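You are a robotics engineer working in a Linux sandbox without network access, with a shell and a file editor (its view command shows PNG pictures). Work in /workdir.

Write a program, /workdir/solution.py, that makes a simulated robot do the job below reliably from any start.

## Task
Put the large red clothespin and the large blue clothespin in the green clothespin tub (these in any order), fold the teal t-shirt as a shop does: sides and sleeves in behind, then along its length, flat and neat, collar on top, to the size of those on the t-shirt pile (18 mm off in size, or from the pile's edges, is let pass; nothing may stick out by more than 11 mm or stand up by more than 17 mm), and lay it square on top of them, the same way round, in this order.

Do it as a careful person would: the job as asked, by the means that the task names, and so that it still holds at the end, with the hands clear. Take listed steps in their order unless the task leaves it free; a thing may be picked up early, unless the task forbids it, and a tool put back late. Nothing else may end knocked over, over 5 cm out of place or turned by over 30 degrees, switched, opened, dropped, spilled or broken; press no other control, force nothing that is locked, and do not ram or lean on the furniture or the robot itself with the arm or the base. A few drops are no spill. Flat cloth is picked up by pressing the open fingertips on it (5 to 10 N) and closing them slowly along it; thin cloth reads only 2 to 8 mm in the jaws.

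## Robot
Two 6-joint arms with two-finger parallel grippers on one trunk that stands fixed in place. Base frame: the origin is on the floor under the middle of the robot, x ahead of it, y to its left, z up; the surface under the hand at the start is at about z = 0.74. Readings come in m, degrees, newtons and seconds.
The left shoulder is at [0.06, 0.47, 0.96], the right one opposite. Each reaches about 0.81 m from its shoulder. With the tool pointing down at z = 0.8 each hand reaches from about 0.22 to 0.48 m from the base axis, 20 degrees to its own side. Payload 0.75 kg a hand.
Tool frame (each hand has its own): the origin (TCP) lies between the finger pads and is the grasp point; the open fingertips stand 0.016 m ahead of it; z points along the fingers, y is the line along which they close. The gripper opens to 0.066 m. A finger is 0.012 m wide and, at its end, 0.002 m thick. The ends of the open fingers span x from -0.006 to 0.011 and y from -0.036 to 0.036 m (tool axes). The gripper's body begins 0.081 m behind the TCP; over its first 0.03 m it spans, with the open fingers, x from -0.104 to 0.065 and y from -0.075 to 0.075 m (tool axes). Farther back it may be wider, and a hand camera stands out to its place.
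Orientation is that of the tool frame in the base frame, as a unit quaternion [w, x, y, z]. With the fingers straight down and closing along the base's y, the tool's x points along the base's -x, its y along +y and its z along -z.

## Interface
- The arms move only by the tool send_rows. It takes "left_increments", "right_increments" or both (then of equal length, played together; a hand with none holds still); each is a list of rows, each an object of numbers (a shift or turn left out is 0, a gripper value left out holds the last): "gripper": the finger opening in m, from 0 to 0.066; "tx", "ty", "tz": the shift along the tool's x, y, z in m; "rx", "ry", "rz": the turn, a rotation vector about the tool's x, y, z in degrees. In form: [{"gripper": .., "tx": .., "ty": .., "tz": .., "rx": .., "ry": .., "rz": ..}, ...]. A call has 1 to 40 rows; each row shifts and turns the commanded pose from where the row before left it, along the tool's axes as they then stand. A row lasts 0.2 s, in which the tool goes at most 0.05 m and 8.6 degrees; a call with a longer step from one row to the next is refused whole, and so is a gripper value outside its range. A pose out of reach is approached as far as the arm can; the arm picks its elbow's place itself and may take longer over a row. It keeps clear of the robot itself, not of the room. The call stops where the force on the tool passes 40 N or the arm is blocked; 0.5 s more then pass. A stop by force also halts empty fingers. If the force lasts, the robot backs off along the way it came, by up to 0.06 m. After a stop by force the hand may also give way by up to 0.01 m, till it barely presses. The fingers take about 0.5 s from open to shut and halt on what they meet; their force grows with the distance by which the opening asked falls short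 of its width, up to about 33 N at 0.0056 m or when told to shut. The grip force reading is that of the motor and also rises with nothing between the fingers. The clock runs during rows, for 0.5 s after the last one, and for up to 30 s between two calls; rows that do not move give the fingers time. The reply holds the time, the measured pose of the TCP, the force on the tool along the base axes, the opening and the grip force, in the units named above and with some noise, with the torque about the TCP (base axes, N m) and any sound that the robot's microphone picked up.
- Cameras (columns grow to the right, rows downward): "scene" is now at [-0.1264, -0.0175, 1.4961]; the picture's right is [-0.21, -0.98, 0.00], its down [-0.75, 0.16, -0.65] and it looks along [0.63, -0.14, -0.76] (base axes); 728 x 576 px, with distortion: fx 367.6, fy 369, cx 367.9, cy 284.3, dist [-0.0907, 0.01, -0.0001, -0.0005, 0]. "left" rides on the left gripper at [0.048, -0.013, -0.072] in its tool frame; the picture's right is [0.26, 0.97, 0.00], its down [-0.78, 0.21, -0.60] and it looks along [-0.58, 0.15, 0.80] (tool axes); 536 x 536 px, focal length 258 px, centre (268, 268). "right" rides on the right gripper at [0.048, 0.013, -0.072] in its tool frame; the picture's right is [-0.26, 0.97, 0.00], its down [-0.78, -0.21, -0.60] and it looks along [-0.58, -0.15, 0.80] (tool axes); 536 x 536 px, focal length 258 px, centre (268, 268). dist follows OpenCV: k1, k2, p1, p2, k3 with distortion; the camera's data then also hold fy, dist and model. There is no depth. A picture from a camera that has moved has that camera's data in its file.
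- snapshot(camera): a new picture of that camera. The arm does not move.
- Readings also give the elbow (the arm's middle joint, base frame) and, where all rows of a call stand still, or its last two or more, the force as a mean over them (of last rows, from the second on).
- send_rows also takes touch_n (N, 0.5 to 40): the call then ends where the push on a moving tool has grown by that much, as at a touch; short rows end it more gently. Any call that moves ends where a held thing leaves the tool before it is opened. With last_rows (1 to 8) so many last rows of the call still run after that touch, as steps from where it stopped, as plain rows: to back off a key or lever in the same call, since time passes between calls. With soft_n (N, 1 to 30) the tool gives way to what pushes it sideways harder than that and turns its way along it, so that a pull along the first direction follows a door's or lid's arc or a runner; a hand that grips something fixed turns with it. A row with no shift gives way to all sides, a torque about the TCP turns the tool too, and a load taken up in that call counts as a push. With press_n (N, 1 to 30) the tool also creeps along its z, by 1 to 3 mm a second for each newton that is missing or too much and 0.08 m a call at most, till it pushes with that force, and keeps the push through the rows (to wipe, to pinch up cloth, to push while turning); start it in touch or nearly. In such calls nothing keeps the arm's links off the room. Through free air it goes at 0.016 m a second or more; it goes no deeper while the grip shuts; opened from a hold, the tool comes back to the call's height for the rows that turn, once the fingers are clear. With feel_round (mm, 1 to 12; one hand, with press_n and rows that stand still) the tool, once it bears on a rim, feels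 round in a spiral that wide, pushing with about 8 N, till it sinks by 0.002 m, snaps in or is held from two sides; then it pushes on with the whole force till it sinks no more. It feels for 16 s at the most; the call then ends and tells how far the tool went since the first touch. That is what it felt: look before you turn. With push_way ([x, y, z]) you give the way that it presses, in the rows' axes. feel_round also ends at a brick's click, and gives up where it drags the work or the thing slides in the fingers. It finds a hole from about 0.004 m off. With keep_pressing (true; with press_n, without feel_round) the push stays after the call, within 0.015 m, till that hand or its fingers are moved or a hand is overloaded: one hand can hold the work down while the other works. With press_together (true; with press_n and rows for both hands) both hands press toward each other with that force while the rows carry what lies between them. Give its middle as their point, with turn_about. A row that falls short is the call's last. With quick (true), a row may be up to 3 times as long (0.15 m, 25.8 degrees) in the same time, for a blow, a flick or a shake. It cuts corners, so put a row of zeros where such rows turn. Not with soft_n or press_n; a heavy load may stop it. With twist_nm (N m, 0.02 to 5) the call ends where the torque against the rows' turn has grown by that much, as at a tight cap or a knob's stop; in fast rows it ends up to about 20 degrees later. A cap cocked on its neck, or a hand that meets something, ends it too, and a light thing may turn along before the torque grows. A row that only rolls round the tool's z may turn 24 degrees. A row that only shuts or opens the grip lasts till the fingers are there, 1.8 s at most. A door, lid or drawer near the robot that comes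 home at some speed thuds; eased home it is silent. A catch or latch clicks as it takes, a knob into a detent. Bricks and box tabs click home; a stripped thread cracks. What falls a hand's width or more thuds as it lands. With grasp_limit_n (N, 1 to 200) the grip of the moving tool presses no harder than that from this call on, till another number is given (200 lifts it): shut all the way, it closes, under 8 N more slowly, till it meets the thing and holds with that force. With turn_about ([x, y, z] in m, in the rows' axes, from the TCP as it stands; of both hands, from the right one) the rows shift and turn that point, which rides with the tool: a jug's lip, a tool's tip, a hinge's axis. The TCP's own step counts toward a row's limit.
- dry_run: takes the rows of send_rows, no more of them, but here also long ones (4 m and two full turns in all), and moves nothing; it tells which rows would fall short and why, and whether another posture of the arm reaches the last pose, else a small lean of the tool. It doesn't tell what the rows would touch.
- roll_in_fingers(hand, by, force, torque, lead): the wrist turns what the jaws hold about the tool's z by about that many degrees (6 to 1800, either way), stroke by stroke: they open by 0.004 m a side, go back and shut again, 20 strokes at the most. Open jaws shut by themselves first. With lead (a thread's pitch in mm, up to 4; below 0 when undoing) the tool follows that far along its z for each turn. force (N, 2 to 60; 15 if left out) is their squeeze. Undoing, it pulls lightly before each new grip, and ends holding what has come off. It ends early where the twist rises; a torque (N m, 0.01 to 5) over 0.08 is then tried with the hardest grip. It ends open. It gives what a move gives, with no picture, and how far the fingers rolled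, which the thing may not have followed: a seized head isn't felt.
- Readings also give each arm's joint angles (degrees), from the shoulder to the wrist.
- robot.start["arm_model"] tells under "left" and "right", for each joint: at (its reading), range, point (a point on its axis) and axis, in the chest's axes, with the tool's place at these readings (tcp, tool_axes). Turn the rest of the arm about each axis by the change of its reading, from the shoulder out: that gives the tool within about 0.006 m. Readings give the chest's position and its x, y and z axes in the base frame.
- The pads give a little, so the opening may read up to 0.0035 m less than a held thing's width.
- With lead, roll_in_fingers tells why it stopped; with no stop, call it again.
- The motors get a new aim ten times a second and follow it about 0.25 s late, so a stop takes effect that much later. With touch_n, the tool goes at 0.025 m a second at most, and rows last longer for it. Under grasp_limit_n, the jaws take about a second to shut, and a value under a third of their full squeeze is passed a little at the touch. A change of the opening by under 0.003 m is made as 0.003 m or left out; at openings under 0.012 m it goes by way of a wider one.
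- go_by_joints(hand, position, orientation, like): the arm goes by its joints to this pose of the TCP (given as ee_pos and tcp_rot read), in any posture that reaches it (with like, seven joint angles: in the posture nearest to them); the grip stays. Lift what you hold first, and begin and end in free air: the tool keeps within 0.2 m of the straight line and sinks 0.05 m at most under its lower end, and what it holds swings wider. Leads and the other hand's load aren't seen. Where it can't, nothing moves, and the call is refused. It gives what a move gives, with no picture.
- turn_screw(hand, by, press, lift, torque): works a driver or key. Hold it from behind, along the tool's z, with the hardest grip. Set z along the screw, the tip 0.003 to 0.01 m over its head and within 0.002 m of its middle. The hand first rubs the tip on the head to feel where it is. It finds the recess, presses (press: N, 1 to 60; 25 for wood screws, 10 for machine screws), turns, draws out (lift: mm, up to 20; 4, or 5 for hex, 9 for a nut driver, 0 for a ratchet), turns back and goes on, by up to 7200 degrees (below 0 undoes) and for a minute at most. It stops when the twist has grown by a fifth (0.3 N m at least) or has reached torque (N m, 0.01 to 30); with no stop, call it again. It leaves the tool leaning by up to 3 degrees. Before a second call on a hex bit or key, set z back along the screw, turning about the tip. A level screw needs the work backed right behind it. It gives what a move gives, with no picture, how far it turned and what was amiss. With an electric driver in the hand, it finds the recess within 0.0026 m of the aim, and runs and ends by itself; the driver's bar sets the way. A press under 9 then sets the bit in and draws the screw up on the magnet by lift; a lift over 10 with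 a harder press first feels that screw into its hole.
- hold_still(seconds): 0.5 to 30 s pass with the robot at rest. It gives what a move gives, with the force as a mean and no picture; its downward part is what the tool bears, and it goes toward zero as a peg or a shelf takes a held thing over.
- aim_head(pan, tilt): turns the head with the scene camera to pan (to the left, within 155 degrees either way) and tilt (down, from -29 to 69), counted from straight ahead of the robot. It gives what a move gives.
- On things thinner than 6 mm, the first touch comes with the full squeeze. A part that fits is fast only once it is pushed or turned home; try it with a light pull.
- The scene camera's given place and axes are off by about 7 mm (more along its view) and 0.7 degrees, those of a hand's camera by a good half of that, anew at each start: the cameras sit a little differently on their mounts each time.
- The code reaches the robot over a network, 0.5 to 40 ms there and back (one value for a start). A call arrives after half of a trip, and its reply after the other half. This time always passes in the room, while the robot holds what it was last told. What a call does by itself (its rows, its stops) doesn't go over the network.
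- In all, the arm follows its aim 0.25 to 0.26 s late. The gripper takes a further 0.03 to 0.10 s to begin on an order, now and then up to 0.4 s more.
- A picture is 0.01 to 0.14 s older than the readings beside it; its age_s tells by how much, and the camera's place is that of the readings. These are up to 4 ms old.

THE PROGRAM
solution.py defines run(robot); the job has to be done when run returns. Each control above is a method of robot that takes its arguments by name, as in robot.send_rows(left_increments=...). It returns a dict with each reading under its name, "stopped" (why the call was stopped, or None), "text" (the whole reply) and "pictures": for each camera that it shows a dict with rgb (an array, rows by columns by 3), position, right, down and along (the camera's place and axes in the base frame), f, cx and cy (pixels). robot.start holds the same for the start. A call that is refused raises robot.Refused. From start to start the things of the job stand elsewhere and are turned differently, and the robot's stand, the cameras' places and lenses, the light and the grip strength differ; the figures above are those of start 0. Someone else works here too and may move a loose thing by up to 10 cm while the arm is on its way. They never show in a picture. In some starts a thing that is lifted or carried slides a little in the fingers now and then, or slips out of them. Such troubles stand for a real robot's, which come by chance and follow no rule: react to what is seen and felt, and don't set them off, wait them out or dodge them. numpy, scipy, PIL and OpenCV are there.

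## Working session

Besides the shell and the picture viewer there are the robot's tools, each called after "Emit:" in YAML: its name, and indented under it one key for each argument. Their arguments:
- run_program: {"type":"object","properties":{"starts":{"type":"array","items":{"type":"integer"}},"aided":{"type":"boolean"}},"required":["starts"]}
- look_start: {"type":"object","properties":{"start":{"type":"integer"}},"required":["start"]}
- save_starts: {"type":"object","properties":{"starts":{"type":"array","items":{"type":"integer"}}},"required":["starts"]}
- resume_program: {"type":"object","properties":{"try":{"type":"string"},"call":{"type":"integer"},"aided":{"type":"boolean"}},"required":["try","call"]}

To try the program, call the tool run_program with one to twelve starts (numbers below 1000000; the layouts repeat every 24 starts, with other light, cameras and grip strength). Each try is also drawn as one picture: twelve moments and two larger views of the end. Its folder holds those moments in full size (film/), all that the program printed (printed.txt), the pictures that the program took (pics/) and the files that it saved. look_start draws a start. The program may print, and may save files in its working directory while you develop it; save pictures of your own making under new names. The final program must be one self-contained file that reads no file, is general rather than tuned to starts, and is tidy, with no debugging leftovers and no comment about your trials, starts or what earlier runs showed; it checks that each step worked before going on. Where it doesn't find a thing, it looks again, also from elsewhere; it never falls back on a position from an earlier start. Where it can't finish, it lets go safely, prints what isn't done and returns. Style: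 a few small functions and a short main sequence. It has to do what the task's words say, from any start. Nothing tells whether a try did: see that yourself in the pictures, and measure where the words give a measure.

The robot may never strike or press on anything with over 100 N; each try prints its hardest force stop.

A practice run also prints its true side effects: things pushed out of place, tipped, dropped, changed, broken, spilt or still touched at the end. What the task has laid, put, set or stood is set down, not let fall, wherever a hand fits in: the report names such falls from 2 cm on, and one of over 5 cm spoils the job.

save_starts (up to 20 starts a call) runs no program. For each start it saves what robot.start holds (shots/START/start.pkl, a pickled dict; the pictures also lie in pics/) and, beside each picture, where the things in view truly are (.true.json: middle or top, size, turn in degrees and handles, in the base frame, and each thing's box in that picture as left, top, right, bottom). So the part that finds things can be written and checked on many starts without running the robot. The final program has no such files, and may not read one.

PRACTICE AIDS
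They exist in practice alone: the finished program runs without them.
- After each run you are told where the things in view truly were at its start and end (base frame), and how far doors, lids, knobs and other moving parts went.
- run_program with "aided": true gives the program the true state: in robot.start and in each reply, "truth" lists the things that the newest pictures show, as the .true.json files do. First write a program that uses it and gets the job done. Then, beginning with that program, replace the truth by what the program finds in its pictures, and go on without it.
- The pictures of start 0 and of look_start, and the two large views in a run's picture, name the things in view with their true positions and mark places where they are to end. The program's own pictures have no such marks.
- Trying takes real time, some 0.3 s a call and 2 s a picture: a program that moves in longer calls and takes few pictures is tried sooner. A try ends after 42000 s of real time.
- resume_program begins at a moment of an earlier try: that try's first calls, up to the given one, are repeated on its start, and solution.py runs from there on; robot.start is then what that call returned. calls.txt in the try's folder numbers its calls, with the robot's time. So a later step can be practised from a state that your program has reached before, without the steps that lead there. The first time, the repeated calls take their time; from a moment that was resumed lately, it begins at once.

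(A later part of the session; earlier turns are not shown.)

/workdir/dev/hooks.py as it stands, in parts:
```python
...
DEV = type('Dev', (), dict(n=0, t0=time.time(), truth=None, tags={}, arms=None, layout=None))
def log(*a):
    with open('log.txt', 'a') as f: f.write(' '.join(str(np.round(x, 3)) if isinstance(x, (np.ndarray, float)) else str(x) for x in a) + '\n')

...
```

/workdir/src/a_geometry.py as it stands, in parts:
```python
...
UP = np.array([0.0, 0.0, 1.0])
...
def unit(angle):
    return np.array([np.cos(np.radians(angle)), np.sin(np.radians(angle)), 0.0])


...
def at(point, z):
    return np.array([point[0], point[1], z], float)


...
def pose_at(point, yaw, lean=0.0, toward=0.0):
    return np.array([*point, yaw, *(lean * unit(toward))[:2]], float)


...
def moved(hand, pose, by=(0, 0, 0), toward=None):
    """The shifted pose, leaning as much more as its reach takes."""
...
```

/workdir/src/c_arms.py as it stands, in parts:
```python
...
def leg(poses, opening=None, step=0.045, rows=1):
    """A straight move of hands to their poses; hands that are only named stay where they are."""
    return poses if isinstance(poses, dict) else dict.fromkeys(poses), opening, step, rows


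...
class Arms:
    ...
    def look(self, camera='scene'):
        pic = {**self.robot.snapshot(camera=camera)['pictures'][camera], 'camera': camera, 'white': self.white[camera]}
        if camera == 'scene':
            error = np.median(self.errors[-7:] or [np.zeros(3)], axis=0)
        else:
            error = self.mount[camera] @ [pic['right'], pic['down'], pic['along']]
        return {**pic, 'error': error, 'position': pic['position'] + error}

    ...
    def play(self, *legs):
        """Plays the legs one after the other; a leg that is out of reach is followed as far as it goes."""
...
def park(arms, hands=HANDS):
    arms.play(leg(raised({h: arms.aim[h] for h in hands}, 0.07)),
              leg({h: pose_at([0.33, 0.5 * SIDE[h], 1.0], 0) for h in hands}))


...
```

```bash
cd /workdir && cat src/c_arms.py
```

```text
# ---------------------------------------------------------------- the arms

def leg(poses, opening=None, step=0.045, rows=1):
    """A straight move of hands to their poses; hands that are only named stay where they are."""
    return poses if isinstance(poses, dict) else dict.fromkeys(poses), opening, step, rows


def rows_needed(start, goal, step):
    way = np.linspace(start, goal, 5)
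    turn = 4 * max(np.degrees((rot(a).inv() * rot(b)).magnitude()) for a, b in zip(way, way[1:]))
    return int(np.ceil(max(np.linalg.norm((goal - start)[:3]) / step, turn / 8)))


def row(start, goal):
    back = rot(start).inv()
    numbers = *back.apply((goal - start)[:3]), *(back * rot(goal)).as_rotvec(degrees=True)
    return dict(zip(('tx', 'ty', 'tz', 'rx', 'ry', 'rz'), map(float, numbers)))


class Arms:
    """The robot, with the poses that it was last told and what is known of its cameras' errors."""

    def __init__(self, robot):
        self.robot, self.reading, self.errors = robot, robot.start, []
        self.aim = {h: self.pose(h) for h in HANDS}
        pictures = robot.start['pictures']
        self.white = {camera: white_of(pic['rgb']) for camera, pic in pictures.items()}
        self.mount = {h: mount_error(pictures[h], self.pose(h), self.width(h)) for h in HANDS}

    def pose(self, hand):
        turn = Rot.from_quat(np.roll(self.reading[hand + '_tcp_rot'], -1))
        return pose_from(hand, self.reading[hand + '_ee_pos'], turn)

    def width(self, hand):
        return min(self.reading[hand + '_grip_width'], 0.066)

    def holds(self, hand):
        return 0.0008 < self.width(hand) < 0.02

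    def look(self, camera='scene'):
        pic = {**self.robot.snapshot(camera=camera)['pictures'][camera], 'camera': camera, 'white': self.white[camera]}
        if camera == 'scene':
            error = np.median(self.errors[-7:] or [np.zeros(3)], axis=0)
        else:
            error = self.mount[camera] @ [pic['right'], pic['down'], pic['along']]
        return {**pic, 'error': error, 'position': pic['position'] + error}

    def learn(self, pic, off):
        """Notes that a hand found a thing so far from where the picture showed it."""
        if pic['camera'] == 'scene' and np.linalg.norm(off) < 0.035:
            self.errors.append(pic['error'] + off)

    def play(self, *legs):
        """Plays the legs one after the other; a leg that is out of reach is followed as far as it goes."""
        rows = {h: [] for h in HANDS if any(h in poses for poses, *_ in legs)}
        widths, ends_at = {h: self.width(h) for h in rows}, [0]
        for poses, opening, step, count in legs:
            goals = {h: self.aim[h] if poses.get(h) is None else poses[h] for h in rows}
            count = max(count, *(rows_needed(self.aim[h], goals[h], step) for h in rows))
            for h in rows:
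                way = np.linspace(self.aim[h], goals[h], count + 1)
                rows[h] += map(row, way, way[1:])
                if h in poses and opening is not None and abs(opening - widths[h]) > 0.001:
                    for one, width in zip(rows[h][-count:], np.linspace(widths[h], opening, count + 1)[1:]):
                        one['gripper'] = widths[h] = float(width)
            self.aim.update(goals)
            ends_at.append(ends_at[-1] + count)
        for first in range(0, ends_at[-1], 40):
            self.reading = self.robot.send_rows(**{h + '_increments': rows[h][first:first + 40] for h in rows})
            short = re.search(r'out of reach.*?row (\d+)', self.reading['text'])
            if short or self.reading['stopped']:
                self.aim.update({h: self.pose(h) for h in rows})
                need(not self.reading['stopped'], self.reading['stopped'])
                done = np.searchsorted(ends_at, first + int(short[1]))
                return self.play(leg(list(legs[done - 1][0]), legs[done - 1][1]), *legs[done:])


def raised(poses, by):
    return {h: moved(h, pose, UP * by) for h, pose in poses.items()}


def park(arms, hands=HANDS):
    arms.play(leg(raised({h: arms.aim[h] for h in hands}, 0.07)),
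              leg({h: pose_at([0.33, 0.5 * SIDE[h], 1.0], 0) for h in hands}))


def let_go(arms, opening=0.035, hands=HANDS):
    arms.play(leg({h: shifted(arms.aim[h], UP * 0.003) for h in hands}, opening, rows=2))
    park(arms, hands)


def trail(arms, hand):
    """Lets the cloth hang from one hand and draws it out over the table toward that hand's side."""
    side, yaw = SIDE[hand], arms.aim[hand][3]
    way = ((0.44, 0.05, 1.0), (0.42, -0.07, 1.28), (0.42, -0.07, 1.28), (0.4, 0.17, 1.07), (0.38, 0.38, 0.86))
    arms.play(*(leg({hand: reach(hand, [x, y * side, z], near_angle(yaw, -40 * side, 360), 20)}, rows=2) for x, y, z in way))


def put_down(arms):
    """After a miss: lowers whatever is still held, lets go and clears the view."""
    holding = [h for h in HANDS if arms.holds(h)]
    with suppress(Miss):
        if len(holding) == 1 and arms.aim[holding[0]][2] > 0.87:
            let_go(arms, hands=[OTHER[holding[0]]])
            trail(arms, holding[0])
        if holding:
            arms.play(leg({h: moved(h, arms.aim[h], UP * min(0, 0.765 - arms.aim[h][2])) for h in holding}, step=0.02))
    with suppress(Miss):
        let_go(arms)


def attempt(arms, tries, step, *args):
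    for tries_left in reversed(range(tries)):
        try:
            return step(arms, *args)
        except Miss:
            put_down(arms)
            if not tries_left:
                raise


# ---------------------------------------------------------------- clothespins and tub

def find(arms, colour, site):
    """A picture that shows a rigid thing, and its place; the hands' cameras help where the head's does not see it."""
    for camera in ('scene', *HANDS):
        if camera in HANDS:
            arms.play(leg({camera: reach(camera, [0.42, 0.22 * SIDE[camera], 1.05], 0)}))
        pic = arms.look(camera)
        if camera in HANDS:
            park(arms, [camera])
        place = locate(pic, colour, GRID[:, GRID[0, :, 1] < site.left])
        if place:
            return pic, place
    raise Miss(f'nothing {colour} is seen')


def take(arms, pose, lift, thinnest):
    poses = {'left': shifted(pose, at(arms.aim['left'] - arms.pose('left'), 0) * 0.5)}
    arms.play(leg(raised(poses, 0.03)), leg(poses, step=0.015), leg(['left'], 0.0), leg(raised(poses, lift), step=0.03))
    need(thinnest < arms.width('left') < 0.022, 'the grip is empty')


def take_pin(arms, site, colour):
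    """Comes down on a clothespin, looking at it again from two heights, and lifts it."""
    def on_pin(middle, yaw):
        return reach('left', at(middle, 0.757), near_angle(yaw, radial('left', middle)))

    pic, seen = find(arms, colour, site)
    pin = seen
    for height in (0.09, 0.035):
        poses = {'left': on_pin(*pin)}
        arms.play(leg(raised(poses, 0.09), 0.045), leg(raised(poses, height)))
        pin = locate(arms.look('left'), colour, pin[0] + square(90, CELL))
        need(pin, f'the {colour} clothespin is not where it was seen')
    arms.learn(pic, pin[0] - seen[0])
    take(arms, on_pin(*pin), 0.075, 0.01)


def over_tub(arms, site, tub, pose_for, opening=None):
    """Brings the left hand over the tub and follows it if it has been moved meanwhile."""
    for _ in range(4):
        arms.play(leg(raised({'left': pose_for(*tub)}, 0.07), opening))
        before, tub = tub, locate(arms.look(), 'green', tub[0] + square(100, CELL))
        if tub is None:
            arms.play(leg({'left': reach('left', [0.32, site.left - 0.08, 0.85])}))
            tub = find(arms, 'green', site)[1]
        elif apart(before[0], tub[0]) < 0.025 and abs(near_angle(before[1] - tub[1], 0)) < 15:
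            return tub
    raise Miss('the tub is not where it was seen')


def stow_pin(arms, site, colour, aside):
    def in_lane(middle, yaw):
        yaw = near_angle(yaw, radial('left', middle))
        pose = reach('left', at(middle + unit(yaw + 90) * aside, 0.759), yaw)
        return moved('left', pose, at(pose[4:], 0) * 0.0002)

    pic, tub = find(arms, 'green', site)
    if in_tub(pic, tub, colour):
        return
    take_pin(arms, site, colour)
    tub = over_tub(arms, site, tub, in_lane)
    need(arms.holds('left'), f'the {colour} clothespin slipped out')
    poses = {'left': shifted(in_lane(*tub), at(arms.aim['left'] - arms.pose('left'), 0) * 0.5)}
    arms.play(leg(raised(poses, 0.06)), leg(poses, step=0.02), leg(['left'], 0.025), leg(raised(poses, 0.09)))
    need(in_tub(arms.look('left'), tub, colour), f'the {colour} clothespin is not in the tub')
    park(arms, ['left'])


def carry_tub(arms, site, goal):
    """Carries the tub by its nearer long wall, just clear of the table."""
    def on_wall(middle, yaw):
        way = radial('left', (middle + goal) / 2)
        wall = middle - unit(near_angle(yaw + 90, way)) * 0.046
        pose = moved('left', reach('left', at(wall, 0.777), near_angle(yaw, way)), goal - middle)
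        return shifted(pose, middle - goal)

    tub = over_tub(arms, site, find(arms, 'green', site)[1], on_wall, 0.035)
    take(arms, on_wall(*tub), 0.015, 0.0008)
    poses = {'left': shifted(on_wall(*tub), goal - tub[0])}
    arms.play(leg(raised(poses, 0.015), step=0.03), leg(poses))
    let_go(arms, hands=['left'])
    need(apart(find(arms, 'green', site)[1][0], goal) < 0.025, 'the tub is not where it should be')
```

```bash
cd /workdir && cat src/d_shirt.py; cat dev/hooks.py dev/x.py dev/b.sh
```

```text
# ---------------------------------------------------------------- pinching cloth

def on_cloth(hand, point, yaw=None):
    """The fingertips on a point of the table, leaning if they can so that both touch it."""
    way = radial(hand, point)
    if yaw is not None and abs(near_angle(yaw, way) - way) < 40:
        way = near_angle(yaw, way)
    return tips_over(reach(hand, at(point, TABLE + 0.012), yaw, toward=way), point)


def hover(arms, scene, poses, points, opening):
    """Holds the open hands just over the cloth and tells by how much each misses its point."""
    low = {h: landed(pose, opening, TABLE) for h, pose in poses.items()}
    arms.play(leg(raised(low, 0.075), opening), leg(raised(low, 0.024)))
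    shifts = {}
    for hand, point in points.items():
        off = offset(scene, arms.look(hand), at(point, TABLE + 0.006), 'teal')
        arms.learn(scene, off)
        shifts[hand] = off + at(arms.aim[hand] - arms.pose(hand), 0) * 0.6
    return shifts


def nip(arms, poses, opening, press=0.01):
    """Presses the open fingertips on the cloth and closes them slowly along it."""
    def down(width, depth, **pace):
        return leg({h: landed(pose, width, TABLE - depth) for h, pose in poses.items()}, width, **pace)

    arms.play(down(opening, -0.015), down(opening, press - 0.003, step=0.015), down(0.014, press + 0.003, rows=3), down(0.0, press))


def reopen(arms, poses, opening):
    arms.play(leg({h: shifted(arms.aim[h], UP * 0.008) for h in poses}, 0.03, rows=2),
              leg({h: landed(pose, opening, TABLE + 0.03) for h, pose in poses.items()}, opening))


def pinch(arms, scene, points, yaws=None, least=0.0015):
    """Takes the cloth at these points, with a wider bite where a hand has caught too little."""
    poses = {h: on_cloth(h, point, yaws and yaws[h]) for h, point in points.items()}
    shifts = hover(arms, scene, poses, points, 0.042)
    poses = {h: shifted(pose, shifts[h]) for h, pose in poses.items()}
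    for opening in (0.042, 0.05, 0.058):
        nip(arms, poses, opening)
        poses = {h: pose for h, pose in poses.items() if arms.width(h) < least}
        if not poses or opening > 0.055:
            break
        reopen(arms, poses, opening + 0.008)
    need(all(map(arms.holds, points)), 'the fingers caught no cloth')
    return {h: point + shifts[h] for h, point in points.items()}


def carry(arms, *legs):
    arms.play(*legs)
    need(all(map(arms.holds, HANDS)), 'the t-shirt slipped out')


# ---------------------------------------------------------------- laying the shirt out

def lay_toward(arms, site):
    """Lifts the shirt between both hands and lays it down toward the robot."""
    left, right = (at(tips(arms.aim[h]), 0) for h in HANDS)
    span, angle, yaws = apart(left, right), near_angle(heading(left - right), 90, 360), {h: arms.aim[h][3] for h in HANDS}

    def hold(point, z, part=1.0, lean=0):
        turn = (92 - angle) * part
        return leg(pair(point, span, angle + turn, z, {h: yaws[h] + turn / 2 for h in HANDS}, lean), step=0.04)

    carry(arms, hold((left + right) / 2, 0.9, 0.1), hold([0.48, site.y + 0.06], 1.15, 0.55, 20),
          hold([0.68, site.y], 1.2, lean=20), leg(HANDS, rows=2),
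          *(hold([site.near + x, site.y], z) for x, z in ((0.36, 1.1), (0.18, 0.91), (0.04, 0.79), (0, 0.768))))
    let_go(arms)


def spread(arms, site, scene, outline):
    """Draws a heap out by a tip, takes the tip that trails and lays the shirt down between the two."""
    first = inward(tip(outline, 85), outline, 0.016)
    if apart(first, SHOULDER['left']) > 0.695:
        pinch(arms, scene, {'right': first})
        carry_on = reach('right', [0.45, 0.08, 0.775], arms.aim['right'][3])
        arms.play(leg(raised({'right': arms.aim['right']}, 0.05)), leg({'right': carry_on}, step=0.03))
        return let_go(arms, hands=['right'])
    pinch(arms, scene, {'left': first}, {'left': heading(first - outline.mean(0)) - 105})
    trail(arms, 'left')
    scene = arms.look()
    outline = cloth(scene)
    pinch(arms, scene, {'right': inward(tip(outline, -125), outline, 0.012)})
    lay_toward(arms, site)


def turn_over(arms, site, scene, outline):
    """Lays a shirt that is spread askew down anew, by its far tip and the end that lies farther from it."""
    far = tip(outline, 0)
    end = max(tip(outline, 90), tip(outline, -90), key=lambda point: apart(point, far))
    points = sorted((inward(point, outline, 0.012) for point in (far, end)), key=lambda point: -point[1])
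    pinch(arms, scene, dict(zip(HANDS, points)))
    lay_toward(arms, site)


def lay_by_hem(arms, site, scene, outline, angle):
    """Lets the shirt hang from the hem's corners and lays it down away from the robot."""
    corners = [inward(tip(outline, angle + 180 + aside), outline, 0.008) for aside in (-45, 45)]
    points = pinch(arms, scene, dict(zip(HANDS, sorted(corners, key=lambda point: -point[1]))))
    span, end = apart(*points.values()), min(site.near + 0.39, 0.685)
    way = ((0.47, 1.0, 20), (0.32, 1.27, 35), (0.2, 1.27, 35), (0.2, 1.27, 35), (0.28, 1.16, 25),
           (end - 0.17, 0.91, 20), (end - 0.04, 0.79, 20), (end, 0.765, 20))
    carry(arms, *(leg(pair([x, site.y * (0.7 - x) / 0.5], span, 90, z, lean=lean), rows=2) for x, z, lean in way))
    let_go(arms)


def lay_by_side(arms, site, scene, outline, angle, side):
    """Takes one side by hem and shoulder and lays it nearest to the robot, the collar to the right."""
    corner, angle = side_line(outline, angle, side)
    u, v = unit(angle), unit(angle + 90) * side
    hem = corner - v * 0.016 + u * (ends(outline, corner, angle, -0.022 * side)[0] + 0.016)
    shoulder = corner - v * 0.027 + u * (ends(outline, corner, angle, -0.022 * side)[1] - 0.014)
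    while apart(hem, SHOULDER['left']) > 0.68 and apart(hem, corner) < 0.08:
        hem = hem + u * 0.003
    while shoulder[0] < site.near and apart(shoulder, corner) > 0.33:
        shoulder = shoulder - u * 0.003
    pinch(arms, scene, {'left': hem, 'right': shoulder})
    lay_toward(arms, site)


def fold_lines(outline, angle):
    """The frame of a shirt that lies crosswise, taken from its far edge, and its neck (or None)."""
    corner, angle = side_line(outline, angle, 1)
    origin = corner - unit(angle + 90) * BODY_WIDTH / 2
    return origin, angle, collar(outline, origin, angle)


def next_move(scene, outline):
    """The step and its arguments that bring the shirt nearer to lying flat and crosswise, front up."""
    angle, misfit = hem_angle(outline)
    if misfit < 0.008 and abs(angle + 90) < 30:
        origin, angle, neck = fold_lines(outline, angle)
        ready = neck is not None and abs((neck - origin) @ unit(angle + 90)) < 0.035 and front_rib(scene, neck, angle) > 0.035
        return None if ready else (lay_by_side, angle, 1)
    if misfit < 0.008 and abs(angle + 180) < 30 and np.ptp(outline @ unit(angle)) > 0.435:
        return lay_by_side, angle, -1
    if misfit < 0.011 and abs(near_angle(angle, 0)) < 60:
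        return lay_by_hem, angle
    return (turn_over,) if np.ptp(outline[:, 1]) > 0.42 and np.ptp(outline[:, 0]) > 0.24 else (spread,)


def lay_out(arms, site):
    moves = []
    while len(moves) < 16:
        scene = arms.look()
        outline = cloth(scene)
        move = next_move(scene, outline)
        if move is None:
            return scene
        step, *args = (spread,) if moves[-3:] == [move[0]] * 3 else move
        moves.append(step)
        with suppress(Miss):
            attempt(arms, 1, step, site, scene, outline, *args)
    raise Miss('the t-shirt does not come to lie flat')


# ---------------------------------------------------------------- folding

def fold_sides(arms, site, scene):
    """Lets the shirt hang from its far fold line and lays it down in a Z, so that both sides go in behind."""
    outline = cloth(scene)
    origin, angle, neck = fold_lines(outline, hem_angle(outline)[0])
    u, v = unit(angle), unit(angle + 90)
    lines = {'left': HALF_STRIP - 0.011, 'right': HALF_STRIP - 0.004}
    at_hem, at_shoulder = lines['left'], lines['right'] + np.clip((neck - origin) @ v, -0.02, 0.02)
    points = {'left': origin + v * at_hem + u * (ends(outline, origin, angle, at_hem)[0] + 0.014),
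              'right': origin + v * at_shoulder + u * (ends(outline, origin, angle, at_shoulder)[1] - 0.017)}
    yaws = {'left': angle, 'right': angle + 180}
    points = pinch(arms, scene, points, yaws, 0.0033)
    span, middle = apart(*points.values()) + 0.014, sum(points.values()) / 2
    u, v = unit(STRIP_ANGLE), unit(STRIP_ANGLE + 90)
    hem = at([site.near + 0.105, min(0.125, site.left - 0.26)], 0.756) - u * 0.228
    homes = {'left': hem + v * lines['left'], 'right': hem + v * lines['right'] + u * span}
    backs = {'left': 0.13 - 3 * HALF_STRIP, 'right': 0.114 - 3 * HALF_STRIP}

    def hold(back, x, z, step=0.03):
        z += (HALF_STRIP - 0.108) * (back == 1)
        return leg({h: reach(h, homes[h] + v * (back * backs[h] + x) + UP * z, STRIP_ANGLE + 90 - 90 * side)
                    for h, side in SIDE.items()}, step=step)

    carry(arms, leg(pair(middle - v * 0.04, span, angle + 180, 0.9, yaws), step=0.035), hold(0, -0.05, 0.39, 0.04),
          hold(1, 0.17, 0.41), leg(HANDS, rows=2), hold(1, 0.13, 0.385, 0.025), hold(1, 0.08, 0.355, 0.025),
          hold(1, 0, 0.275), hold(1, -0.085, 0.195), hold(1, -0.07, 0.165),
          hold(0.2, -0.085, 0.1), hold(0, -0.06, 0.05, 0.02), hold(0, 0, 0.012, 0.02))
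    let_go(arms, 0.022)


def strip_of(scene):
    """Outline, direction and cross-fold middle of the shirt with its sides folded in."""
    outline = cloth(scene, TABLE + 0.008)
    corners, angles = zip(*(side_line(outline, STRIP_ANGLE, side, 0.08, 0.36) for side in (1, -1)))
    origin, angle = np.mean(corners, 0), np.mean(angles)
    length = ((outline - origin) @ unit(angle)).max()
    need(length > SHIRT_LENGTH - 0.03 and np.ptp(outline @ unit(angle + 90)) < PILE_WIDTH + 0.03, 'the sides are not folded in')
    return outline, angle, origin + unit(angle) * (length - 0.247)


def take_middle(arms, scene):
    """Pinches all layers of the strip on its cross fold, a hand near each edge."""
    outline, angle, middle = strip_of(scene)
    v = unit(angle + 90)
    for hand, aside in zip(('right', 'left'), ends(outline, middle, angle + 90, 0)):
        edge = middle + v * aside

        def pose(inset):
            return straddling(hand, at(edge - v * SIDE[hand] * inset, TABLE - 0.004), angle, 14, 0, (1, 3.5, 1.2))

        shift = hover(arms, scene, {hand: pose(0.025)}, {hand: edge}, BITE)[hand]
        poses = {hand: shifted(pose(INSET), shift)}
        for press in (0.01, 0.013, 0.016):
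            nip(arms, poses, BITE, press)
            if 0.0063 < arms.width(hand) < 0.014 or press > 0.015:
                break
            reopen(arms, poses, BITE)
        need(arms.holds(hand), 'the fingers caught no cloth')
        if hand == 'right':
            arms.play(leg({hand: straddling(hand, at(tips(arms.aim[hand]), TABLE + 0.012), angle, 50, 0, (2, 1, 2))}))
    return angle


def lay_on_pile(arms, angle, pile):
    """Lifts the strip, which folds it in half, and draws it over the pile with the hem's half below."""
    left, right = (tips(arms.aim[h]) for h in HANDS)
    middle, span, (centre, yaw) = (left + right) / 2, (left - right) @ unit(angle + 90), pile

    def hold(point, z, to, outs=(30, 48), pitch=0, step=0.03, wider=0.012):
        return leg({h: straddling(h, at(point, z) + unit(to + 90) * side * (span + wider) / 2, to, out,
                                  pitch * (0.55 if side > 0 else 1), (1.5, 1, 2))
                    for (h, side), out in zip(SIDE.items(), outs)}, step=step)

    def over(along, height, pitch, step=0.022):
        return hold(centre + unit(yaw) * (along - PILE_LENGTH / 2), PILE_TOP + height, yaw, (35, 45 - pitch / 2), pitch, step)

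    carry(arms, hold(middle, 0.82, angle, (14, 50), step=0.02, wider=0.004), hold(middle, 1.02, angle + 8, (16, 50)),
          hold([0.43, 0.05], 1.05, -35), hold([0.46, -0.02], 1.055, yaw - 10), over(0.255, 0.272, 0, 0.03), leg(HANDS, rows=2))
    carry(arms, over(0.255, 0.235, 0), over(0.235, 0.2, 5), over(0.17, 0.145, 15), over(0.09, 0.08, 28),
          over(0.03, 0.035, 35), over(0.008, 0.018, 35, 0.015))
    arms.play(leg(HANDS, 0.024, rows=3),
              leg({h: moved(h, arms.aim[h], UP * 0.007 - rot(arms.aim[h]).apply(UP) * 0.035) for h in HANDS}, step=0.014))
    park(arms)


# ---------------------------------------------------------------- the pile

def see_pile(arms, colour='orange', z=PILE_TOP):
    arms.play(leg({'right': reach('right', [0.6, -0.6, 1.12], 0)}))
    return cloth(arms.look(), z, colour, GRID[GRID[:, 0, 0] < 0.85][:, GRID[0, :, 1] < 0.05])


def push_pile(arms, pile, goal, lean):
    """Pushes the pile's side with both fingertips, along the arc that ends at the goal."""
    (centre, yaw), turn = pile, goal[1] - pile[1]
    chord = (goal[0] - centre) / np.sinc(turn / 360)
    along, across = chord @ unit(yaw + turn / 2), chord @ unit(yaw + turn / 2 + 90)
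    side = np.copysign(1, across)
    lever = np.clip((0.008 * np.radians(turn) - side * PILE_WIDTH / 2 * along) / (side * max(abs(across), 0.01)), -0.06, 0.06)

    def at_side(part, gap, height=0.002):
        now, mean = yaw + turn * part, yaw + turn * part / 2
        point = centre + (unit(mean) * along + unit(mean + 90) * across) * part * np.sinc(part * turn / 360)
        point = point + unit(now) * lever - unit(now + 90) * side * (PILE_WIDTH / 2 + gap)
        pose = moved('right', pose_at(at(point, 0.76), now + 90 * side, lean, now + 90 * side), toward=now)
        opening = min(0.066, 0.007 / (1e-6 + abs(rot(pose).apply([0, 1, 0])[2])))
        pose = landed(tips_over(pose, point), opening, TABLE + 0.002)
        return leg({'right': moved('right', pose, UP * (height - 0.002))}, opening, 0.02 if height < 0.01 else 0.045)

    arms.play(at_side(0, 0.043, 0.12), at_side(0, 0.043), *(at_side(part, 0.012) for part in np.linspace(0, 1, 8)),
              at_side(1, 0.037), at_side(1, 0.037, 0.12))


def move_pile(arms, pile, goal, within, covered=False):
    for _ in range(3):
        if abs((goal[0] - pile[0]) @ unit(pile[1] + 90)) < within:
            break
        push_pile(arms, pile, goal, 22 if covered else 15)
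        pile = box(see_pile(arms, 'teal', PILE_TOP + 0.012) if covered else see_pile(arms))
    return pile


def fold_onto_pile(arms, site):
    fold_sides(arms, site, lay_out(arms, site))
    scene = arms.look()
    outline = strip_of(scene)[0]
    home = box(see_pile(arms))
    pile = move_pile(arms, home, (at([site.near + 0.1, outline[:, 1].min() - 0.122], 0), 18), 0.012)
    try:
        attempt(arms, 1, lambda arms: lay_on_pile(arms, take_middle(arms, scene), pile))
    except Miss:
        move_pile(arms, pile, home, 0.02)
        raise
    return pile, home


# ---------------------------------------------------------------- the job

class Site:
    """The table's left edge, and the nearest x and the middle y of the room in which the shirt is laid out."""

    def __init__(self, arms):
        front, self.left = table_edges(arms.look())
        self.near = max(0.285, front + 0.028)
        self.y = np.clip(see_pile(arms)[:, 1].max() + 0.29, 0, 0.06)
        park(arms, ['right'])


def run(robot):
    arms = Arms(robot)
    todo = ['put the clothespins in the tub', 'fold the t-shirt onto the pile', 'put the pile back', 'put the tub back']
    try:
        robot.aim_head(pan=0, tilt=46)
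        park(arms)
        site = Site(arms)
        attempt(arms, 4, stow_pin, site, 'red', -0.014)
        attempt(arms, 4, stow_pin, site, 'blue', 0.014)
        todo.pop(0)
        tub_home = find(arms, 'green', site)[1][0]
        aside = min(0.43, site.left - 0.08)
        attempt(arms, 3, carry_tub, site, at([0.83 - 0.4 * aside, aside], 0))
        pile, home = attempt(arms, 3, fold_onto_pile, site)
        todo.pop(0)
        move_pile(arms, pile, home, 0.02, covered=True)
        todo.pop(0)
        attempt(arms, 3, carry_tub, site, tub_home)
    except (Miss, robot.Refused) as trouble:
        put_down(arms)
        print(f'Not done: {"; ".join(todo)} ({trouble})')

# ================================================================ development hooks
import sys, time
LAYOUT = {(0.553, 0.215): 0, (0.531, 0.215): 1, (0.615, 0.159): 2, (0.46, 0.087): 3, (0.554, 0.218): 4, (0.544, 0.256): 5, (0.586, 0.096): 6, (0.534, 0.153): 7, (0.541, 0.194): 8, (0.449, 0.037): 9, (0.465, 0.265): 10, (0.522, 0.044): 11, (0.604, 0.17): 12, (0.545, 0.276): 13, (0.592, 0.271): 14, (0.564, 0.336): 15, (0.532, 0.129): 16, (0.576, 0.312): 17, (0.461, 0.0): 18, (0.631, 0.127): 19, (0.571, 0.119): 20, (0.639, 0.137): 21, (0.577, 0.123): 22, (0.463, 0.253): 23}
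DEV = type('Dev', (), dict(n=0, t0=time.time(), truth=None, tags={}, arms=None, layout=None))

def log(*a):
    with open('log.txt', 'a') as f: f.write(' '.join(str(np.round(x, 3)) if isinstance(x, (np.ndarray, float)) else str(x) for x in a) + '\n')

class Spy:
    def __init__(s, robot): s.robot, s.start, s.Refused = robot, robot.start, robot.Refused
    def __getattr__(s, name):
        def call(**kw):
            r = getattr(s.robot, name)(**kw); DEV.n += 1
            for t in r.get('truth', []):
                if 'teal' in t['name']: DEV.truth = t
            if name == 'send_rows':
                A = DEV.arms; A.reading = r
                for h in HANDS:
                    if h + '_increments' in kw:
                        p = A.pose(h)
                        log(f"#{DEV.n} t={r['t']} r={time.time()-DEV.t0:.0f} {h[0]} {np.round(p[:3],3)} {np.round(p[3:]).astype(int)} err={np.round((p-A.aim[h])[:3]*1000).astype(int)} F={r[h+'_wrist_force']} w={A.width(h)}")
                x = ' | '.join(l for l in r['text'].split('\n') if not l.startswith(('left_', 'right_', 'chest', 'head', 'stops so far', 'left joints', 'right joints', 't:')))
                if x: log('   !!', x[:220])
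            return r
        return call

_look, _init = Arms.look, Arms.__init__
def _new_init(s, robot):
    DEV.arms = s; _init(s, robot)
def _new_look(s, camera='scene', tag=None):
    pic = _look(s, camera)
    if tag is None:
        f = sys._getframe(1)
        while f.f_code.co_name in ('hover', 'pinch', 'wrapped'): f = f.f_back
        name = f.f_code.co_name.replace('_', '') + ('' if camera == 'scene' else camera[0].upper())
        DEV.tags[name] = DEV.tags.get(name, -1) + 1; tag = f'{name}{DEV.tags[name]}'
    t = DEV.truth
    log(f"#{DEV.n} snap {camera} {tag}", *([f"own={t['own_corners']} neck={t['neck']} open={t['lies_open']} top={t['top_z']}", t.get('corners') if tag.startswith('end') else ''] if t and camera == 'scene' else []), pic['error'] if camera == 'scene' else '')
    np.savez_compressed(f'tag_{tag}.npz', **{k: np.array(v) for k, v in pic.items() if k in ('white', 'rgb', 'position', 'right', 'down', 'along', 'f', 'fy', 'cx', 'cy', 'dist')})
    return pic
Arms.look, Arms.__init__ = _new_look, _new_init

def brief(x):
    if isinstance(x, np.ndarray): return np.round(x, 3).tolist() if x.size < 7 else '[..]'
    if isinstance(x, (float, np.floating)): return round(float(x), 3)
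    if isinstance(x, dict): return 'pic' if 'rgb' in x else {k: brief(v) for k, v in x.items()}
    if isinstance(x, (tuple, list)): return [brief(v) for v in x]
    if isinstance(x, Arms): return 'A'
    if hasattr(x, '__name__'): return x.__name__
    return brief(vars(x)) if hasattr(x, '__dict__') else x

def trace(name, enter=True):
    f = globals()[name]
    def wrapped(*a, **k):
        if enter: log('>>', name, brief(a[1:]))
        try: r = f(*a, **k)
        except Miss as m:
            log('MISS', name, m); raise
        if r is not None or not enter: log('<<', name, brief(r))
        return r
    wrapped.__name__ = name; globals()[name] = wrapped

def start_tracing():
    for n in 'stow_pin carry_tub spread turn_over lay_by_hem lay_by_side fold_sides take_middle lay_on_pile push_pile put_down pinch'.split(): trace(n)
    for n in 'locate in_tub offset hem_angle fold_lines front_rib box strip_of table_edges'.split(): trace(n, False)

_run = run
def run(robot):
    T = {t['name']: t for t in robot.start.get('truth', [])}
    if 'peg tub' in T: DEV.layout = LAYOUT.get(tuple(T['peg tub']['top'][:2]))
    if 'experiment' in globals(): experiment()
    start_tracing()
    _run(Spy(robot))

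def experiment():
    global fold_onto_pile, move_pile
    fold_onto_pile = lambda arms, site: (None, None)
    move_pile = lambda *a, **k: None
#!/bin/sh
cd /workdir && python3 dev/mk.py src/a_geometry.py src/b_sight.py src/c_arms.py src/d_shirt.py dev/hooks.py "$@" && python3 -c "import solution"
```

```bash
cd /workdir && sed -i 's/(at(\[site.near + 0.1, outline/(at([site.near + 0.118, outline/' src/d_shirt.py && grep -n "site.near + 0.118" src/d_shirt.py && cat > dev/x.py <<'EOF'

def experiment():
    global HALF_STRIP, INSET, BITE, lay_on_pile, attempt
    V = {0: (0.095, 0.042, 0.062), 1: (0.089, 0.042, 0.062), 3: (0.101, 0.042, 0.062), 4: (0.095, 0.032, 0.062),
         5: (0.089, 0.032, 0.062), 6: (0.095, 0.05, 0.066), 7: (0.101, 0.05, 0.066), 10: (0.095, 0.042, 0.066),
         15: (0.089, 0.05, 0.066), 16: (0.095, 0.042, 0.062), 17: (0.101, 0.032, 0.062), 23: (0.095, 0.05, 0.062)}
    HALF_STRIP, INSET, BITE = V.get(DEV.layout, V[0])
    log('VARIANT', HALF_STRIP, INSET, BITE)
    _lay, _attempt = lay_on_pile, attempt
    def lay_on_pile(arms, angle, pile):
        _lay(arms, angle, pile)
        arms.look('scene', 'end0')
        c, yaw = pile
        with suppress(Miss):
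            p = pose_at(at(c + unit(yaw + 90) * 0.24, 0.805), yaw - 90, 45, yaw - 90)
            arms.play(leg({'left': moved('left', p, UP * 0.1)}, 0.066), leg({'left': moved('left', p)}))
            arms.look('left', 'side0')
            park(arms, ['left'])
    def attempt(arms, tries, step, *args):
        return _attempt(arms, 1 if step.__name__ == 'fold_onto_pile' else tries, step, *args)
EOF
dev/b.sh dev/x.py && python3 dev/t.py 0 2>&1 | tail -20; cat dev/t.py | head -60
```

```text
288:    pile = move_pile(arms, home, (at([site.near + 0.118, outline[:, 1].min() - 0.122], 0), 18), 0.012)
PLATE left [ 0.272 -0.205  0.829]
PLATE left [ 0.262 -0.208  0.821]
PLATE left [ 0.252 -0.211  0.812]
PLATE left [ 0.252 -0.211  0.812]
PLATE left [ 0.252 -0.211  0.812]
PLATE left [ 0.252 -0.211  0.812]
PLATE left [ 0.248 -0.205  0.824]
WRIST left [ 0.31  -0.012  0.872] [-62.  10.  71.] t 143.7
WRIST left [ 0.31  -0.012  0.838] [-91.   9. 100.] t 143.9
WRIST left [ 0.31  -0.012  0.805] [-119.   10.  128.] t 144.1
WRIST left [ 0.31  -0.012  0.84 ] [-90.   9.  99.] t 144.8
WRIST left [ 0.31  -0.012  0.875] [-59.  11.  68.] t 145.0
0 180.4
"""Dry run of the shirt stages with made-up pictures: python3 dev/t.py [layout ...]"""
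import sys,glob,os; sys.path[:0]=['/workdir','/workdir/dev']
from fake import *
from view import tagged
import solution as S, cv2
os.makedirs('/tmp/dry',exist_ok=True); os.chdir('/tmp/dry'); open('log.txt','w').close()
S.offset=lambda *a: np.zeros(3)
real=lambda t,s=0: tagged(f'/workdir/runs/020_start{s}',t)
base=real('flat')
def synth(poly,pile=None,Y=0):
    p=dict(base); im=np.zeros_like(p['rgb']); im[:]=p['white'].astype(np.uint8)
    if pile is not None:
        q=np.array([pile+S.unit(Y)[:2]*a*0.114+S.unit(Y+90)[:2]*b*0.104 for a,b in ((1,1),(1,-1),(-1,-1),(-1,1))])
        cv2.fillPoly(im,[(S.project(p,np.c_[q,np.full(4,0.78)])*16).astype(np.int32)],(225,115,50),shift=4)
    uv=S.project(p,np.c_[poly,np.full(len(poly),0.745)]); cv2.fillPoly(im,[(uv*16).astype(np.int32)],(70,150,150),shift=4)
    p['rgb']=im; return p
half=[(0,0.172),(0.26,0.172),(0.255,0.2),(0.36,0.25),(0.415,0.165),(0.447,0.1075),(0.48,0.055),(0.466,0.02)]
sh=np.array(half+[(u,-v) for u,v in half[::-1]])
def place(uv,o,a): return np.array(o)+uv[:,:1]*S.unit(a)[:2]+uv[:,1:]*S.unit(a+90)[:2]
def script():
    strip=lambda: place(np.c_[sh[:,0]-0.238,sh[:,1].clip(-S.HALF_STRIP,S.HALF_STRIP)],[0.39,0.125],S.STRIP_ANGLE)
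    pk=np.c_[np.maximum(sh[:,0],0.238)-0.36,np.clip(sh[:,1],-0.1075,0.1075)]
    return dict(layout=[real('heap'),real('lay1'),real('flat'),real('R')], spread=[synth(np.array([[0.38,0.38],[0.33,0.1],[0.36,-0.02],[0.42,0.0],[0.5,-0.02],[0.5,0.1]]))],
      foldontopile=[synth(strip())], seepile=[synth(strip(),[0.48,-0.52],0)]*2+[synth(strip(),[0.385,-0.24],18)]+[synth(place(pk,[0.48,-0.52],0))]*3, init=[real('start')])
class F(Fake):
    def snapshot(s,camera):
        f=sys._getframe(1)
        while f.f_code.co_name in ('call','look','_new_look','wrapped'): f=f.f_back
        q=s.pics.get(f.f_code.co_name.replace('_',''),[]) if camera=='scene' else []
        return {'pictures':{camera:q.pop(0) if q else base}}
    def send_rows(s,**k):
        k0=k; n=max(len(v) for v in k.values())
        for i in range(n):
            r=Fake.send_rows(s,**{a:v[i:i+1] for a,v in k.items()}); r['t']=round(r['t']-0.5*(i<n-1),1)
            P=[]
            for h in S.HANDS:
                R=Rot.from_quat(np.roll(r[h+'_tcp_rot'],-1)); P.append(r[h+'_ee_pos']+R.apply(BODY))
            d=S.cKDTree(P[0]).query(P[1])[0].min()
            if d<0.02: print('CLOSE',round(d,3),r['t'],np.round(r['left_ee_pos'],3))
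        for h in S.HANDS:
            if r[h+'_grip_width']==0.004: r[h+'_grip_width']=0.007
        return r
BODY=np.array([[x,y,z] for x in np.linspace(-0.104,0.065,18) for y in np.linspace(-0.075,0.075,7) for z in (-0.081,-0.111) if abs(y)<0.03 or abs(x)<0.035])
S.stow_pin=S.carry_tub=lambda *a: None
S.find=lambda *a: (None,(np.zeros(3),0))
for N in [int(a) for a in sys.argv[1:]] or [0]:
    R=F(N,{}); 
    if hasattr(S,'experiment'):
        S.DEV.layout=N; S.experiment(); del S.experiment
    R.pics=script(); R.start['pictures']['scene']=base; S.run(R); print(N,R.r['t'])
```

```bash
cd /workdir && sed -i 's/\[0.385,-0.24\],18/[0.403,-0.24],18/' dev/t.py && sed -i 's/\* 0.24, 0.805), yaw - 90, 45, yaw - 90)/* 0.23, 0.778), yaw - 90, 25, yaw - 90)/' dev/x.py && dev/b.sh dev/x.py && python3 dev/t.py 0 2>&1 | tail -20; grep -n PLATE dev/fake.py
```

```text
PLATE left [ 0.268 -0.21   0.812]
PLATE left [ 0.268 -0.21   0.812]
PLATE left [ 0.268 -0.21   0.812]
PLATE left [ 0.268 -0.21   0.812]
PLATE left [ 0.263 -0.204  0.822]
PLATE left [ 0.258 -0.197  0.833]
0 180.6
28:                if ((body[:,0]<0.17)&(body[:,2]<0.835)).any(): print('PLATE',h,np.round(p,3))
```

```bash
cd /workdir && sed -i 's/pitch \* (0.55 if side > 0 else 1)/pitch * (0.45 if side > 0 else 1)/' src/d_shirt.py && dev/b.sh dev/x.py && python3 dev/t.py 0 2>&1 | tail -20
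```

```text
PLATE left [ 0.269 -0.21   0.812]
PLATE left [ 0.269 -0.21   0.812]
PLATE left [ 0.269 -0.21   0.812]
PLATE left [ 0.269 -0.21   0.812]
PLATE left [ 0.265 -0.203  0.823]
PLATE left [ 0.26  -0.197  0.834]
0 180.6
```

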